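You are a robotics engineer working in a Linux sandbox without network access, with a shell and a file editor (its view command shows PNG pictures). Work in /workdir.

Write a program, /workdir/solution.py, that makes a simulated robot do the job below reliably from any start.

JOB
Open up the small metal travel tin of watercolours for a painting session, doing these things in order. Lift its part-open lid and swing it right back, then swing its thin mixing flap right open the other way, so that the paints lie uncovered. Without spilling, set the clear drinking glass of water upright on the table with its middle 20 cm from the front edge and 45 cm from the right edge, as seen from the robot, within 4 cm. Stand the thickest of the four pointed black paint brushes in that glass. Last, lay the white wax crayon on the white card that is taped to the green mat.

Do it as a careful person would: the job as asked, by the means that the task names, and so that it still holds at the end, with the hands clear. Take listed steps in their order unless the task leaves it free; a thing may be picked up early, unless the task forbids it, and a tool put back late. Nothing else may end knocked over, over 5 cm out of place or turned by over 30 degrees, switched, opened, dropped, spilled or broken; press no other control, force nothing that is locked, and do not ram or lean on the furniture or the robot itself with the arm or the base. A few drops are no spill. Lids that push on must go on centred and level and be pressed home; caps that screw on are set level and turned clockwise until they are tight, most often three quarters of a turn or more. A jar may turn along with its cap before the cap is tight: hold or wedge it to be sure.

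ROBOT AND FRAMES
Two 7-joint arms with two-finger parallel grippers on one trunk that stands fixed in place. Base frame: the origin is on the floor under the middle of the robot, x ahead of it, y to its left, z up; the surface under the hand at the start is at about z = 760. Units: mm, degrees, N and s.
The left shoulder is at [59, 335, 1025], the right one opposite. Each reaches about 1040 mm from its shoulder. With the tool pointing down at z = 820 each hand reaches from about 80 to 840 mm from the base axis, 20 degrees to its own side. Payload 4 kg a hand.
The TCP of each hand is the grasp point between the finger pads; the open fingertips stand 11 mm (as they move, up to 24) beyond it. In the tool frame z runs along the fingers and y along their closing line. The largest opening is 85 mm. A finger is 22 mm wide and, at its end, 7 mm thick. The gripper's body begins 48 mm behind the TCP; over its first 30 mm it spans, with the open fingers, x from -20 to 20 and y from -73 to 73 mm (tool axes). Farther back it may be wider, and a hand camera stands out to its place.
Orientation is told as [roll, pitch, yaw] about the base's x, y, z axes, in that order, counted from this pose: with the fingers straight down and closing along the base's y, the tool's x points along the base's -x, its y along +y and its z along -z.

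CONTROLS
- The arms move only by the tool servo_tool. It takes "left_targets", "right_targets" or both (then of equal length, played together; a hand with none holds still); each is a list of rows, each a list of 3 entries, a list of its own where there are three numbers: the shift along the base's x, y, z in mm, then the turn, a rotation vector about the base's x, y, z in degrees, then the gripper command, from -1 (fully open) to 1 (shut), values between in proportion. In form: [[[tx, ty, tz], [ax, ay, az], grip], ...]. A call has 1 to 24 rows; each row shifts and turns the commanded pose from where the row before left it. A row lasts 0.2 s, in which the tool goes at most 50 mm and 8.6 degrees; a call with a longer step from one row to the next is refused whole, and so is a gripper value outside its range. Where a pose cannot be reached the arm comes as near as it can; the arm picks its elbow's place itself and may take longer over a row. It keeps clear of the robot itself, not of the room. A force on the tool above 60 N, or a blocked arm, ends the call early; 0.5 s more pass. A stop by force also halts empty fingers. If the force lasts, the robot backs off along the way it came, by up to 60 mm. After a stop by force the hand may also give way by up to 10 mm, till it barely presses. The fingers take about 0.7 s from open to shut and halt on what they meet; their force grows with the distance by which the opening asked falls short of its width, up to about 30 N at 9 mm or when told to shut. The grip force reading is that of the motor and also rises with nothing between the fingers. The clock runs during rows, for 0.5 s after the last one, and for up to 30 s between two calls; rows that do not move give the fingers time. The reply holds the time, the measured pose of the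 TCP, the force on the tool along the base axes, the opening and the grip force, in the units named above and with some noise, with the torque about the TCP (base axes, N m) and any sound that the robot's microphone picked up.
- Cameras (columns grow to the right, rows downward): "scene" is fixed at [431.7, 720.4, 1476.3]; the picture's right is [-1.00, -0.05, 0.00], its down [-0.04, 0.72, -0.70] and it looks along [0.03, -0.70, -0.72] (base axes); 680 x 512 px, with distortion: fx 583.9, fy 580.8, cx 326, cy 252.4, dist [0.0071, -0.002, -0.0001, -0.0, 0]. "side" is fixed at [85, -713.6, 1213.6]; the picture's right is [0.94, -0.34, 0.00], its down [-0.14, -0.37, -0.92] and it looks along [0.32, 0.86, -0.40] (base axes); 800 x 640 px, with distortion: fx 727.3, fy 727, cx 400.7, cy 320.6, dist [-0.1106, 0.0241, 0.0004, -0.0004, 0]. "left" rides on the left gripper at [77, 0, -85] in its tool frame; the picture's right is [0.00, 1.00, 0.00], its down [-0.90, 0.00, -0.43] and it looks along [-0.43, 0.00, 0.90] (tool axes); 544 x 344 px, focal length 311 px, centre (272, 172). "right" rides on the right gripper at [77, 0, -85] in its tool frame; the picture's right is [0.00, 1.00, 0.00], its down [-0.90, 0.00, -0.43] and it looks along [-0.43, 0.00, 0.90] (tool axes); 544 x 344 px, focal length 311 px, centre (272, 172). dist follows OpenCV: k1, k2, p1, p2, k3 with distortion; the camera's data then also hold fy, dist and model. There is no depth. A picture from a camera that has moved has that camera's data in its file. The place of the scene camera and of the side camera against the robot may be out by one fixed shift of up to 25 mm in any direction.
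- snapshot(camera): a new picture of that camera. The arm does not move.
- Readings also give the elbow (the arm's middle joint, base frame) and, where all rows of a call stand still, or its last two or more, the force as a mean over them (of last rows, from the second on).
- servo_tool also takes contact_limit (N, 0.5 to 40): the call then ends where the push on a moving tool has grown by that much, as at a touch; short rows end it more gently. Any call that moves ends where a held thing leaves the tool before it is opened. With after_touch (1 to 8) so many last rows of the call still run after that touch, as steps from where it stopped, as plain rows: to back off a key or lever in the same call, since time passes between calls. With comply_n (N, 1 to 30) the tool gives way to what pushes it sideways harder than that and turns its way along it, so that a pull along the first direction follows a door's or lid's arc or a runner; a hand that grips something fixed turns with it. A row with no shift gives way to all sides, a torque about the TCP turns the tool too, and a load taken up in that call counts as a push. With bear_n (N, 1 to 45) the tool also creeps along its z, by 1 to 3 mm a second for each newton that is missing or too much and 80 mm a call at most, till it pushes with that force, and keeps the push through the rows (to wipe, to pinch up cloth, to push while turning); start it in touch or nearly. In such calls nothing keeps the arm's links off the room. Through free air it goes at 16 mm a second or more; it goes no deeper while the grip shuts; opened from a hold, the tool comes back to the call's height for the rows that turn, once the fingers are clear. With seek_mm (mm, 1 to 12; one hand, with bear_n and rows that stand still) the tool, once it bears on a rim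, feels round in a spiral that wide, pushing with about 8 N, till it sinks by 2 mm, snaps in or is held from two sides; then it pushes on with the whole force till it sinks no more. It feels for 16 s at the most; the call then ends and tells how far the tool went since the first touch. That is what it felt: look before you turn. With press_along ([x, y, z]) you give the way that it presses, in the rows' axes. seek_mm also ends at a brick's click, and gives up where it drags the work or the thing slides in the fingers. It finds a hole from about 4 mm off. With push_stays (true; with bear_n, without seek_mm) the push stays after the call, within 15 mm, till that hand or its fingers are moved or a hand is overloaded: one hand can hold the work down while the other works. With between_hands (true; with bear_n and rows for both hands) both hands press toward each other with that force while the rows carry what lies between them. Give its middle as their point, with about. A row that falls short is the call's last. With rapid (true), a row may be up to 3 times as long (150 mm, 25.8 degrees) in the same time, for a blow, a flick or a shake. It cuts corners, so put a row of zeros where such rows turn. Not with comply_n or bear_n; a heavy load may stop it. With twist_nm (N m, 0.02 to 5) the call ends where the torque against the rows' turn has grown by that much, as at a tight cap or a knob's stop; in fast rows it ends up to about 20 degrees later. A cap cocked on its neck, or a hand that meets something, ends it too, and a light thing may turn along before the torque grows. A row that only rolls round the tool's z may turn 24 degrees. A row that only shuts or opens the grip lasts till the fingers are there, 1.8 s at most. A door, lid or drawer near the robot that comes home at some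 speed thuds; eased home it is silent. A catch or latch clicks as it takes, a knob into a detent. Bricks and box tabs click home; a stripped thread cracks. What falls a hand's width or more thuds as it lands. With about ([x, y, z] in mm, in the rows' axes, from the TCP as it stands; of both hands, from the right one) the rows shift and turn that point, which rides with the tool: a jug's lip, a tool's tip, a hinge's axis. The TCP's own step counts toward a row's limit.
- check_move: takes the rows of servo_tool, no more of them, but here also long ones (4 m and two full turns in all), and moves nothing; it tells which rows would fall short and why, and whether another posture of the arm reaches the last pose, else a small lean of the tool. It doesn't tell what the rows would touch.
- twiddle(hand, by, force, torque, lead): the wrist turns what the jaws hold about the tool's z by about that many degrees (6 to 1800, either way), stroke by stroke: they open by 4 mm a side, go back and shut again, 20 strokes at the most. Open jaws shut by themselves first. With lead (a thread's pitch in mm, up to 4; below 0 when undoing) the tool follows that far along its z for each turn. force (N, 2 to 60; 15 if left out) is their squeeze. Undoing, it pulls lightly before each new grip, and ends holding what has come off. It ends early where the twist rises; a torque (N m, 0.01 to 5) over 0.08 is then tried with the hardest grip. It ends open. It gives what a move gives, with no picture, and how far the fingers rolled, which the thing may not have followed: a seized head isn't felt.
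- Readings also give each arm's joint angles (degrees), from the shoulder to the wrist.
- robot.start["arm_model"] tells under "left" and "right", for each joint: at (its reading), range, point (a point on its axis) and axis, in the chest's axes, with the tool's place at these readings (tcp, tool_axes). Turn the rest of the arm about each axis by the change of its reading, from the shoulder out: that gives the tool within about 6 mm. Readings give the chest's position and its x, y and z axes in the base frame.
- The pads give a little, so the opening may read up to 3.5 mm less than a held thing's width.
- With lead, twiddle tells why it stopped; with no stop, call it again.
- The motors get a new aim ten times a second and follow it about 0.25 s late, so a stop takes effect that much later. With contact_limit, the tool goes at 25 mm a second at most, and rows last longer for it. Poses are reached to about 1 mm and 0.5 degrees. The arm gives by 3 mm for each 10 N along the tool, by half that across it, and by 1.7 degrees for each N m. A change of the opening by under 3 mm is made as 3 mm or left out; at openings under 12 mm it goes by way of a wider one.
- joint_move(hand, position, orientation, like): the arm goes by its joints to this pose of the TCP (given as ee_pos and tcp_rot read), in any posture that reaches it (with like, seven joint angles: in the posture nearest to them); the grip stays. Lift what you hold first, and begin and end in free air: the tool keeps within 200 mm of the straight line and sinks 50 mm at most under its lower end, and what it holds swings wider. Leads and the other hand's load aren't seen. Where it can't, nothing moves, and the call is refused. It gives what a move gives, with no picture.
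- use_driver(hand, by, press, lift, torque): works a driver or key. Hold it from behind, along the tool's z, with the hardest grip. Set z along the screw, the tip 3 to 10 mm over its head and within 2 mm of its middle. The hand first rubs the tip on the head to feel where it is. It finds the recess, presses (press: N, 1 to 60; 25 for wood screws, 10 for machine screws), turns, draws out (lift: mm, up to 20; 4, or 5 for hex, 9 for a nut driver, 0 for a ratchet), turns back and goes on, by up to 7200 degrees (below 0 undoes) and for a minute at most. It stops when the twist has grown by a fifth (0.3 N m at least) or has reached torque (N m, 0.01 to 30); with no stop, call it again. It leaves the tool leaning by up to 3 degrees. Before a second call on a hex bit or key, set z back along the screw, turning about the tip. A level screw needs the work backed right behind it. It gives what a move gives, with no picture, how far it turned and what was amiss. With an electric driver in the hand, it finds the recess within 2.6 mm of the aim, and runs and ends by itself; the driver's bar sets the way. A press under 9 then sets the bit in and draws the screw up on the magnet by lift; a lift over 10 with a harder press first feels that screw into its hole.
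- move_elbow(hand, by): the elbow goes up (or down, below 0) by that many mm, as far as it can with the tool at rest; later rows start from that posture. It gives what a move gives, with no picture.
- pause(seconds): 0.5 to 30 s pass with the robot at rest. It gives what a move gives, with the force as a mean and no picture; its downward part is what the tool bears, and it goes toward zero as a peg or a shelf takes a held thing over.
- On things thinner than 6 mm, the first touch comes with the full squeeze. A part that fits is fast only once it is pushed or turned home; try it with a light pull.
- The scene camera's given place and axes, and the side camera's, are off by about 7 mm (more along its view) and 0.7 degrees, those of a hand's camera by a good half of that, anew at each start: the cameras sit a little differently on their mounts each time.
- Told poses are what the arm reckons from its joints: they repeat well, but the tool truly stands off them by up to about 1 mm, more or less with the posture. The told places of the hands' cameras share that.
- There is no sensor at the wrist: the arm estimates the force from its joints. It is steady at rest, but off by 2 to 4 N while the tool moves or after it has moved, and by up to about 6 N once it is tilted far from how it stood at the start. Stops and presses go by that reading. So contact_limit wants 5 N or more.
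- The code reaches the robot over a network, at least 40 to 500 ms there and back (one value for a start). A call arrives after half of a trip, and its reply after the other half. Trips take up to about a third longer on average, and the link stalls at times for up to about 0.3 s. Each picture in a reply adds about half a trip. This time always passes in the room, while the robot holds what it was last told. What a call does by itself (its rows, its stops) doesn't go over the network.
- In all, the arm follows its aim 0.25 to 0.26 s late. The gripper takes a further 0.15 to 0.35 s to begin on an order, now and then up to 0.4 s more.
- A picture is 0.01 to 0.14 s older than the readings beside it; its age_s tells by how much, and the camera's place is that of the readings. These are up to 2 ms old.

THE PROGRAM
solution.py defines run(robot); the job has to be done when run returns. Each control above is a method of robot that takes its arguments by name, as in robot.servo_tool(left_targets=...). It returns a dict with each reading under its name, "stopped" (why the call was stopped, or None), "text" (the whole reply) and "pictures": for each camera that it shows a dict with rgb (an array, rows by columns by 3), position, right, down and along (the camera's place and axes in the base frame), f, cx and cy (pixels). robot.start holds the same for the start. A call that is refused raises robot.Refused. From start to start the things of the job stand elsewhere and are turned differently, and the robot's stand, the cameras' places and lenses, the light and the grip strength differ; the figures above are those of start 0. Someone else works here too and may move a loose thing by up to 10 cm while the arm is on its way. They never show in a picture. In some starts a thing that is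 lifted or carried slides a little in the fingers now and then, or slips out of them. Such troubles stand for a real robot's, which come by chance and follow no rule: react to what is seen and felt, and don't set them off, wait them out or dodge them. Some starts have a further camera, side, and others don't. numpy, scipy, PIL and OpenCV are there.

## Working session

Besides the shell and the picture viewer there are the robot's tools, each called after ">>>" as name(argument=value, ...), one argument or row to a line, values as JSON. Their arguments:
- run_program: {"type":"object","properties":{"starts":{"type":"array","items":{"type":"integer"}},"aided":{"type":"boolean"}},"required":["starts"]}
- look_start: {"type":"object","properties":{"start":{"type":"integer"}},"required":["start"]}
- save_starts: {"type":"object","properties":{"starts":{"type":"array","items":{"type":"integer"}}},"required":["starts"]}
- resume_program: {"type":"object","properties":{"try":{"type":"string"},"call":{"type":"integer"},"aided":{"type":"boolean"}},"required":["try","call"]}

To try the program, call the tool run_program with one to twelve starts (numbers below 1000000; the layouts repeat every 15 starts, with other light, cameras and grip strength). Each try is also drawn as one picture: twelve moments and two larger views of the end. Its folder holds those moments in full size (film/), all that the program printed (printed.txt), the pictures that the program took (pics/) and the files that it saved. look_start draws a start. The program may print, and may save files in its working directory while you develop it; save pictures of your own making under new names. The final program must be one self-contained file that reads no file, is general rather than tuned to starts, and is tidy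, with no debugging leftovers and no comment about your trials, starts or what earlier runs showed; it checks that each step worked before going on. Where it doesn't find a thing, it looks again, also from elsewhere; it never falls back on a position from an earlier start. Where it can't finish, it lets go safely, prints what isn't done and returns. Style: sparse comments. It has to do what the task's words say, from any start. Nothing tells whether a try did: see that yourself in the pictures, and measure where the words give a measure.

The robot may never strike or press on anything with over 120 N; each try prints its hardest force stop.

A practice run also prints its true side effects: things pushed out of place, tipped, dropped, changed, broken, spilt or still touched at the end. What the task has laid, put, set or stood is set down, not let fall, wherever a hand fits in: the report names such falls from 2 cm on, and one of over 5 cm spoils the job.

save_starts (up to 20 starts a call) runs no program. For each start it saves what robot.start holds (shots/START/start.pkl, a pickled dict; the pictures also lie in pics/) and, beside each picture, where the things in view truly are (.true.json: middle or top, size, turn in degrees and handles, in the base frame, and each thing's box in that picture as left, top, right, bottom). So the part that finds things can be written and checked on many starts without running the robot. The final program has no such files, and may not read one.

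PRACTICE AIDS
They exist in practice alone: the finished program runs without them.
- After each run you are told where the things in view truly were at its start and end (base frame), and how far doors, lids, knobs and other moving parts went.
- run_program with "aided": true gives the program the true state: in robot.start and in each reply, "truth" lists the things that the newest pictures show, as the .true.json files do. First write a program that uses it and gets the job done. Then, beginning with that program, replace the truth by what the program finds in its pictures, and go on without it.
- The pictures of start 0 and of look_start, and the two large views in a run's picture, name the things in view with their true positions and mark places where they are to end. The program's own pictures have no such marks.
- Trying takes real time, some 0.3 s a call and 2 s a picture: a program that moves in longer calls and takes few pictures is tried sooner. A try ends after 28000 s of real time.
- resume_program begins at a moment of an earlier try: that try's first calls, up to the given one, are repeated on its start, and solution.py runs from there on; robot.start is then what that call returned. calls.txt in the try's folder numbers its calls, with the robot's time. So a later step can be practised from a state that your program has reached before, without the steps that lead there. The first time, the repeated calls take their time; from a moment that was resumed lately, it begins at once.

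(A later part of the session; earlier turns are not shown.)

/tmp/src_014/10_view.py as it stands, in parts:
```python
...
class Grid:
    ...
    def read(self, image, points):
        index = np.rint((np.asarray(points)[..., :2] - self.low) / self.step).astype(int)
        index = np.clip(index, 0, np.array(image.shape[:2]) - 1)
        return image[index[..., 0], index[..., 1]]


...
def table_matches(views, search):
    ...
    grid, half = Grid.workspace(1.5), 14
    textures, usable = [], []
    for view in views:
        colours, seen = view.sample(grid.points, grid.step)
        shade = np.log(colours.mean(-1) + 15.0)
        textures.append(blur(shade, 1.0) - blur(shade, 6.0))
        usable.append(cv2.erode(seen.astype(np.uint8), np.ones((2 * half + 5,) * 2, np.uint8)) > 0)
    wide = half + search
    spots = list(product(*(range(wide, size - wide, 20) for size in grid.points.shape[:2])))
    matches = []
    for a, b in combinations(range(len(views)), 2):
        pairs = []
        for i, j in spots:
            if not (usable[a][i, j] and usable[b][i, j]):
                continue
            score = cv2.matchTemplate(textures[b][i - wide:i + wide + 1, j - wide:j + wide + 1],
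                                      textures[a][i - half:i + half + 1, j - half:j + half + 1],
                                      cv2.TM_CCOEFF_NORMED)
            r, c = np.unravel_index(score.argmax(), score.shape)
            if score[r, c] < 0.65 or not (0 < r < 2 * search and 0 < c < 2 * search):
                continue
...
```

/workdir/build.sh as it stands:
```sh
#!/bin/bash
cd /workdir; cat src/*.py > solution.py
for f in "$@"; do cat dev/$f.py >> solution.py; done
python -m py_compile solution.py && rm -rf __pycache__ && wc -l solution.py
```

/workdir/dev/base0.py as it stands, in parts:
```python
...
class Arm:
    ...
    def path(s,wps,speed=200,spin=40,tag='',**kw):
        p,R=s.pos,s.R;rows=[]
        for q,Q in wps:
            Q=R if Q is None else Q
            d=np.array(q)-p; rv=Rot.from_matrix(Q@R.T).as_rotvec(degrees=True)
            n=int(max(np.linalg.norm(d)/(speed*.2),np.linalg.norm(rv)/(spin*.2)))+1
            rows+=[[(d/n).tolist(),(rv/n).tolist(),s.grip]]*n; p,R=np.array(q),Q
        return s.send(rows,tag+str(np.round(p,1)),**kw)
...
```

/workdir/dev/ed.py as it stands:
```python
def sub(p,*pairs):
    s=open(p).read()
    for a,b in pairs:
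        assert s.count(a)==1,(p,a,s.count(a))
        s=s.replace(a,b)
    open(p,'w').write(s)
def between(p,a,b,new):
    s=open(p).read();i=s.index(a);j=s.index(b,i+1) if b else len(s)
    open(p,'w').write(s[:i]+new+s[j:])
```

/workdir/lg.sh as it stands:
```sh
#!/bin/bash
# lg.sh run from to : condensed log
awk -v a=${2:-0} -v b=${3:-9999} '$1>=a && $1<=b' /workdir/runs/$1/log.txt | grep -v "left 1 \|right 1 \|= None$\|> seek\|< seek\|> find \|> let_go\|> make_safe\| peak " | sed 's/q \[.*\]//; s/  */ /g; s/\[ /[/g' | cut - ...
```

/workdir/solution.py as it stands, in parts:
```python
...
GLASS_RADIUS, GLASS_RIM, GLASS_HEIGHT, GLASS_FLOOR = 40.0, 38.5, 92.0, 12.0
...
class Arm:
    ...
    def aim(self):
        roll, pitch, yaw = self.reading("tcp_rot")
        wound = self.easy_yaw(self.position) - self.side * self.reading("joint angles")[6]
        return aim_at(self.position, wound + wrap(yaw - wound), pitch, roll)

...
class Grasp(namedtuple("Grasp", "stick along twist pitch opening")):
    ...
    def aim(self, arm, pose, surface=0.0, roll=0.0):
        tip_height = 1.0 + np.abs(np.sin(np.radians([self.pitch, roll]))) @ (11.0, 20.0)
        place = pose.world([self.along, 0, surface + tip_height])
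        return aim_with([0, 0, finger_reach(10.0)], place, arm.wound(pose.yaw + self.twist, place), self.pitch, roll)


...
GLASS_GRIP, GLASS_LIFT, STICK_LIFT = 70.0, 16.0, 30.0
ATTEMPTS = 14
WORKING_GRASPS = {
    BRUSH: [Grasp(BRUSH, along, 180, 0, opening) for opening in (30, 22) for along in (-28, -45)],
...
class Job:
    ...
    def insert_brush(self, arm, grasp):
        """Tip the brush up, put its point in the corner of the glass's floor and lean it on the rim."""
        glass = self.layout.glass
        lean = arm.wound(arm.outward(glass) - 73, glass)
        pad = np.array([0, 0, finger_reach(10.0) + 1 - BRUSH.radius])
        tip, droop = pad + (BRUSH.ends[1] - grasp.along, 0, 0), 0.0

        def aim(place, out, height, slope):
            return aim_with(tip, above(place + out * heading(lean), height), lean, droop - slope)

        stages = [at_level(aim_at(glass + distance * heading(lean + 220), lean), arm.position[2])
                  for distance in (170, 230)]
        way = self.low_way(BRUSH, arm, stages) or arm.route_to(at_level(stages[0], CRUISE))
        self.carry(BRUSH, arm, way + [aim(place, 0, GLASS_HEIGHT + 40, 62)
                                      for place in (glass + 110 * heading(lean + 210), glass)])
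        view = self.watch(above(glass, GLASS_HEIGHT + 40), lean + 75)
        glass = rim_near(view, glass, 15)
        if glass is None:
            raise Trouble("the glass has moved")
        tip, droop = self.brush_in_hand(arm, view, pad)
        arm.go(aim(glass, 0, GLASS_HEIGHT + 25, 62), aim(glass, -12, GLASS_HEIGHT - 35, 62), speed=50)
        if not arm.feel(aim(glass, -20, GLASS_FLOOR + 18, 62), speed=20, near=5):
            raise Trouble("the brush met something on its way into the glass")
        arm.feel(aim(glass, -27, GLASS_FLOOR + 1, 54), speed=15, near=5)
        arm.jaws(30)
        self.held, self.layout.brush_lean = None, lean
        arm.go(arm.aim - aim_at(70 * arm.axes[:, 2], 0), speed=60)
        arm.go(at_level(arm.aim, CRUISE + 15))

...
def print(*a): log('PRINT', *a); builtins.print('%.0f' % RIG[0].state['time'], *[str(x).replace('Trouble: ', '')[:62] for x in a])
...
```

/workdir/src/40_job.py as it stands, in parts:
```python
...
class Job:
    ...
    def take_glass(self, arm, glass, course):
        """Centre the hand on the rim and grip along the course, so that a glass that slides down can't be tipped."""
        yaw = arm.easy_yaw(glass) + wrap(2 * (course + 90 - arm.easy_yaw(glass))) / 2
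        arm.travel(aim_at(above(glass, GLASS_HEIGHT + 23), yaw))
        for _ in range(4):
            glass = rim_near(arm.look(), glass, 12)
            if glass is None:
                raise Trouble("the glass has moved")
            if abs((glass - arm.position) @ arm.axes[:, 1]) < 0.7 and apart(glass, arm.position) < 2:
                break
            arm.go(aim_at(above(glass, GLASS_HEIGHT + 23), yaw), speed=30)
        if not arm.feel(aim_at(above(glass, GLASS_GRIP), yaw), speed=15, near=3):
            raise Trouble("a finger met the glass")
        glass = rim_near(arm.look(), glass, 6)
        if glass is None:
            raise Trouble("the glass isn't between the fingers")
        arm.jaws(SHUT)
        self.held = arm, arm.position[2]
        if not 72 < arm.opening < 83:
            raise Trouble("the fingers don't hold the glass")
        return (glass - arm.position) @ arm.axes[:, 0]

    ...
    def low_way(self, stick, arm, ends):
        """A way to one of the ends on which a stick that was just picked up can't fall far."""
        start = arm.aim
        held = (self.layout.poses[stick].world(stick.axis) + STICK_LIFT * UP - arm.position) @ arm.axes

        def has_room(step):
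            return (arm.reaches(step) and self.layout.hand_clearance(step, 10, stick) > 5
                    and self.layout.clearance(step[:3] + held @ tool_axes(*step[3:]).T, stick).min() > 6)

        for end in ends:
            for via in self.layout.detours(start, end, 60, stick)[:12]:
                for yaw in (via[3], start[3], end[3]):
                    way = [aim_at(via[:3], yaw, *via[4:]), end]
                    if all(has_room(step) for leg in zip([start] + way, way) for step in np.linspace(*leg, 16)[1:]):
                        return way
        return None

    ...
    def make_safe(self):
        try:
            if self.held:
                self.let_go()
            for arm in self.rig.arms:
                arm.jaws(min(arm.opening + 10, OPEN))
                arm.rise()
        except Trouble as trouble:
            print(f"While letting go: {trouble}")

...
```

```bash
cd /workdir && for r in 74 75 78 79 80; do echo "== $r"; grep -B7 "! carry" runs/016_start$r/log.txt | grep " left [0-9]* \[\|> carry" | sed 's/q \[.*\]//; s/  */ /g; s/\[ /[/g; s/(left hand.*//' | cut -c1-135; done; for r in runs/01[0-6]_*; do grep -h "held thing left" $r/log.txt 2>/dev/null | grep " left [0-9]* \[" | sed 's/\[ */[/' | awk '{printf "%s ", $6}'; done
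```

```text
== 74
 183.5 left 4 [305.6 55.1 816.4 277.1 0. 0.1] F [-1.2 1.1 -1.6] w 10.8 
 183.5 > carry (. brush left ([400.7 63.5 816.4 251.5 0. 0. ] [441.5 67.1 816.4 240.5 0. 0. ] [448.1 -31.4 1025.3 240.5 -62. 0. ] [449.
 185.0 left 26 [377.3 60.8 815.9 257.8 0.1 0. ] F [-0.1 1.1 -1.5] w 0.0 stopped in row 4 
 223.3 left 3 [331.3 54.1 816.1 271.4 0. -0.1] F [-0.4 -0.4 -2.2] w 8.7 
 223.3 > carry (. brush left ([386.5 60.1 816.1 255.9 0. -0.1] [441.7 66.2 816.1 240.5 0. 0. ] [448.2 -32.3 1025.3 240.5 -62. 0. ] [449
 224.1 left 24 [336.5 54.4 815.9 270.1 0.1 0.2] F [-1.4 -0.5 -1.6] w 0.0 stopped in row 1 
== 75
 175.3 left 3 [302.7 -4.4 816.3 93.1 0. 0.1] F [-1.1 1.6 -1.7] w 10.9 
 175.3 > carry (. brush left ([357.9 116.1 816.3 93.1 0. 0. ] [430.4 115.8 816.3 244. 0. 0. ] [443. 17.8 1025.3 244. -62. 0. ] [450.7 -
 177.4 left 46 [352.9 103.4 816.3 93. 0.2 0.1] F [-1.3 1. -0.3] w 0.0 stopped in row 7 
== 78
 196.2 left 3 [438.1 173.2 816. -28. 0.1 0.2] F [3.2 1.5 -2.9] w 10.9 
 196.2 > carry (. brush left ([443.8 98.6 816. 104.9 0.1 0.1] [449.4 24.1 816. 237.7 0. 0. ] [451.3 -74.7 1025.3 237.7 -62. 0. ] [446.9
 199.5 left 54 [442.4 121.4 816.3 64.6 0. 0.3] F [1.6 0.1 -2.2] w 0.0 stopped in row 13 
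 306.9 left 4 [444.3 326.2 815.6 70.2 -0.1 0.3] F [-0.1 0.8 -0.6] w 8.4 
 306.9 > carry (. crayon left ([491.6 185.7 815.7 80.3 -0.1 0.2] [747.9 194.3 816.1 103.8 0. 0. ]))
 310.1 left 21 [562.4 188.3 815.9 86.9 0. 0. ] F [1.3 -1.6 -1.4] w 0.0 stopped in row 12 
== 79
== 80
816.3 816.4 816. 816.1 816.3 1010.2 816.1 815.5 814.7 815.3 814.8 813.1 814.9 813.8 815.5 815.9 815.9 815.9 816.3 816.3 815.9 816.7 816. 
```

```bash
cd /workdir && ./lg.sh 016_start79 125 400 110 | grep "> pick\|> move_aside\|PRINT\|< find =\|> lay \|> take_glass\|< brush_in_hand"
```

```text
 196.4 < find = (413.0 -141.9 274.8)
 196.4 > move_aside (. brush (413.0 -141.9 274.8))
 196.4 > pick (. (brush 0 0 0 29.0) left [413. -141.9 786.1 274.8 0. 0. ] (413.0 -141.9 274.8))
 213.3 > lay (. (brush 0 0 0 29.0) left [438. 33.1 786.1 229.8 0. 0. ] (438.0 33.1 229.8))
 240.1 < find = (435.4 31.5 229.8)
 240.1 > pick (. (brush -28 180 0 30) left [453.5 52.9 786.1 49.8 0. 0. ] (435.4 31.5 229.8))
 253.1 PRINT Trouble: the brush is no longer where it was
 274.1 < find = (488.7 91.0 229.4)
 274.1 > pick (. (brush -28 180 0 30) left [506.9 112.2 786.1 49.4 0. 0. ] (488.7 91.0 229.4))
 290.8 PRINT Trouble: stopped in row 4 (left hand): the held thing left the tool; the commanded pose is now th
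 313.5 < find = (484.3 99.3 230.0)
 313.5 > pick (. (brush -28 180 0 30) left [502.3 120.8 786.1 50. 0. 0. ] (484.3 99.3 230.0))
 349.2 < brush_in_hand = ([140. 0. 21.8] 0.49)
 379.0 < find = (343.3 307.6 249.0)
 379.0 > pick (. (crayon -3 0 0 30) left [344.4 310.4 786.1 249. 0. 0. ] (343.3 307.6 249.0))
 394.4 > lay (. (crayon -3 0 0 30) left [791.1 245.2 792.6 283. 0. 8. ] (795.1 243.0 -77.0))
```

```bash
cd /workdir && ./build.sh wrap && python - <<'E'
import sys;sys.path.insert(0,'dev')
from ed import *
sub('solution.py',
('aim(glass, -12, GLASS_HEIGHT - 35, 62), speed=50)','aim(glass, OUT(glass)[0] / 2, GLASS_HEIGHT - 35, OUT(glass)[1] + 6), speed=50)'),
('aim(glass, -20, GLASS_FLOOR + 18, 62)','aim(glass, OUT(glass)[0], GLASS_FLOOR + 18, OUT(glass)[1] + 6)'),
('aim(glass, -27, GLASS_FLOOR + 1, 54)','aim(glass, OUT(glass)[0], GLASS_FLOOR + 1, OUT(glass)[1])'),
('ATTEMPTS = 14','ATTEMPTS = 14\nOUT = lambda g: (-13, 62) if g[1] > -125 else (0, 69)'))
E
```

```text
1411 solution.py
```

>>> run_program(
  starts=[77,73],
  aided=true,
)

```text
start 77: the program ran to its end; ended at 308 s after 199 calls; force stops 0; side effects: none; picture: runs/017_start77/film.png
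truly, at the start (base frame, mm): watercolour tin lid middle [711.0, 11.0, 809.0], turned to 70.0 degrees (shut 0.0, open 180.0); mixing flap middle [649.0, 23.0, 804.0], turned to 85.0 degrees (shut 0.0, open 180.0); brush glass middle [481.0, -194.0, 806.0], turned -167.0 degrees; front of the craft table top [405.0, 200.0, 760.0], turned -90.0 degrees; thick paint brush middle [445.0, 244.0, 766.0], turned -8.0 degrees; brush glass top [481.0, -194.0, 772.0], turned -167.0 degrees; white wax crayon middle [459.0, 39.0, 764.0], turned -144.0 degrees; watercolour card middle [747.0, 246.0, 764.0], turned -76.0 degrees; bottom-edge tape strip middle [679.0, 230.0, 764.0], turned -76.0 degrees; roll of paper tape middle [595.0, -310.0, 766.0], turned -90.0 degrees; fine paint brush middle [672.0, 423.0, 763.0], turned 4.0 degrees; left-edge tape strip middle [736.0, 299.0, 764.0], turned -167.0 degrees; crimson paint pan middle [673.0, 67.0, 766.0], turned -101.0 degrees; large craft mat middle [743.0, 237.0, 761.0], turned -88.0 degrees; small craft mat middle [749.0, 246.0, 762.0], turned -76.0 degrees; colour swatch card middle [380.0, -400.0, 760.0], turned -90.0 degrees
truly, at the end (base frame, mm): watercolour tin lid middle [749.0, 3.0, 764.0], turned to 180.0 degrees (shut 0.0, open 180.0); mixing flap middle [618.0, 29.0, 771.0], turned to 180.0 degrees (shut 0.0, open 180.0); brush glass middle [472.0, -96.0, 806.0], turned -167.0 degrees; front of the craft table top [405.0, 200.0, 760.0], turned -90.0 degrees; thick paint brush middle [456.0, -130.0, 862.0], turned 62.0 degrees; brush glass top [472.0, -96.0, 772.0], turned -167.0 degrees; white wax crayon middle [747.0, 243.0, 768.0], turned -78.0 degrees; watercolour card middle [747.0, 246.0, 764.0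], turned -76.0 degrees; colour swatch card middle [380.0, -400.0, 760.0], turned -90.0 degrees; roll of paper tape middle [595.0, -310.0, 766.0], turned -90.0 degrees; fine paint brush middle [672.0, 423.0, 763.0], turned 4.0 degrees
truly, parts that move: watercolour tin lid turns from 0 (shut) to 180 (open) degrees: 70 at the start, 70 to 180 on the way, 180 at the end; mixing flap turns from 0 (shut) to 180 (open) degrees: 85 at the start, 85 to 180 on the way, 180 at the end; heat tool switch slides from 0 (shut) to 12 (open) mm: 0 at the start, 0 to 0 on the way, 0 at the end; pan clip slides from 0 (shut) to 1 (open) mm: -0.1 at the start, -0.1 to -0.1 on the way, -0.1 at the end
308 All done.

start 73: the program ran to its end; ended at 301 s after 198 calls; force stops 0; side effects: none; picture: runs/017_start73/film.png
truly, at the start (base frame, mm): watercolour tin lid middle [711.0, -39.0, 809.0], turned to 70.0 degrees (shut 0.0, open 180.0); mixing flap middle [649.0, -27.0, 804.0], turned to 85.0 degrees (shut 0.0, open 180.0); brush glass middle [338.0, -225.0, 806.0], turned -1.0 degrees; front of the craft table top [405.0, 150.0, 760.0], turned -90.0 degrees; thick paint brush middle [396.0, -4.0, 766.0], turned -83.0 degrees; brush glass top [338.0, -225.0, 772.0], turned -1.0 degrees; white wax crayon middle [458.0, 178.0, 764.0], turned 113.0 degrees; watercolour card middle [747.0, 196.0, 764.0], turned -76.0 degrees; bottom-edge tape strip middle [679.0, 180.0, 764.0], turned -76.0 degrees; fine paint brush middle [672.0, 374.0, 763.0], turned 4.0 degrees; left-edge tape strip middle [736.0, 249.0, 764.0], turned -166.0 degrees; thin paint brush middle [692.0, 365.0, 764.0], turned 7.0 degrees; large craft mat middle [743.0, 187.0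, 761.0], turned -88.0 degrees; small craft mat middle [749.0, 196.0, 762.0], turned -76.0 degrees; medium paint brush middle [701.0, 384.0, 765.0], turned 0.0 degrees; crimson paint pan middle [673.0, 17.0, 766.0], turned -101.0 degrees
truly, at the end (base frame, mm): watercolour tin lid middle [749.0, -46.0, 764.0], turned to 180.0 degrees (shut 0.0, open 180.0); mixing flap middle [618.0, -21.0, 771.0], turned to 180.0 degrees (shut 0.0, open 180.0); brush glass middle [471.0, -149.0, 806.0], turned -1.0 degrees; front of the craft table top [405.0, 150.0, 760.0], turned -90.0 degrees; thick paint brush middle [449.0, -178.0, 861.0], turned 52.0 degrees; brush glass top [471.0, -149.0, 772.0], turned -1.0 degrees; white wax crayon middle [744.0, 195.0, 768.0], turned 103.0 degrees; watercolour card middle [747.0, 196.0, 764.0], turned -76.0 degrees; colour swatch card middle [380.0, -450.0, 760.0], turned -90.0 degrees; roll of paper tape middle [595.0, -360.0, 766.0], turned -90.0 degrees; heat tool switch middle [719.0, -453.0, 815.0], slid to 0.0 (shut 0.0, open 12.0)
truly, parts that move: watercolour tin lid turns from 0 (shut) to 180 (open) degrees: 70 at the start, 70 to 180 on the way, 180 at the end; mixing flap turns from 0 (shut) to 180 (open) degrees: 85 at the start, 85 to 180 on the way, 180 at the end; pan clip slides from 0 (shut) to 1 (open) mm: -0.1 at the start, -0.1 to -0.1 on the way, -0.1 at the end; heat tool switch slides from 0 (shut) to 12 (open) mm: 0 at the start, 0 to 0 on the way, 0 at the end
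301 All done.
```

```bash
cd /workdir && python - <<'E'
import sys;sys.path.insert(0,'dev')
from ed import *
p='src/40_job.py'
sub(p,
('"""A way to one of the ends on which a stick that was just picked up can\'t fall far."""','"""A way to one of the ends that keeps the held stick low over the table and clear of the other things."""'),
('''            except Trouble as trouble:
                print(f"Trouble: {trouble}")''','''            except (Trouble, ValueError, cv2.error) as trouble:
                print(f"Trouble: {trouble}")'''),
('"""Centre the hand on the rim and grip along the course, so that a glass that slides down can\'t be tipped."""','"""Grip along the course, so that dragging can\'t tip the glass; tell where its rim sits in the hand."""'),
)
sub('src/10_view.py',('spots = list(product(','patches = list(product('),('for i, j in spots:','for i, j in patches:'))
E
python dev/t_fake.py 2 40 | tail -3; ./build.sh; awk 'length>120' solution.py; grep -n "#" solution.py; grep -n "open(\|truth\|pickle\|import " solution.py; python - <<'E'
import ast,re
s=open('/workdir/solution.py').read();t=ast.parse(s)
names=set()
for n in ast.walk(t):
    if isinstance(n,(ast.FunctionDef,ast.ClassDef)): names.add(n.name)
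    if isinstance(n,ast.Name) and isinstance(n.ctx,ast.Store): names.add(n.id)
    if isinstance(n,ast.Attribute) and isinstance(n.ctx,ast.Store): names.add(n.attr)
    if isinstance(n,ast.alias): names.add(n.asname or n.name)
print('used once:',[n for n in names if len(re.findall(r'\b'+n+r'\b',s))<2])
E
md5sum solution.py; cp solution.py /tmp/final_candidate.py
```

```text
2 31
All done. 40
3 9
1339 solution.py
77:# ---------------------------------------------------------------- pictures
225:# ---------------------------------------------------------------- what the things look like
232:# Tin frame: x from the flap's hinge to the lid's. A leaf's side is the sign of its hinge's x.
563:# ---------------------------------------------------------------- the arms
779:# ---------------------------------------------------------------- where there is room
861:# ---------------------------------------------------------------- the job
886:    # ------------------------------------------------------------ finding things
987:    # ------------------------------------------------------------ the tin
1039:    # ------------------------------------------------------------ the glass
1099:    # ------------------------------------------------------------ brush and crayon
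1285:    # ------------------------------------------------------------ the order of things
2:from collections import namedtuple
3:from copy import copy
4:from itertools import combinations, product
6:import cv2
7:import numpy as np
8:from scipy.ndimage import gaussian_filter, gaussian_filter1d, median_filter
9:from scipy.optimize import least_squares
10:from scipy.spatial.transform import Rotation
used once: []
f6a6fe4baad1986e974032d5698e7842  solution.py
```

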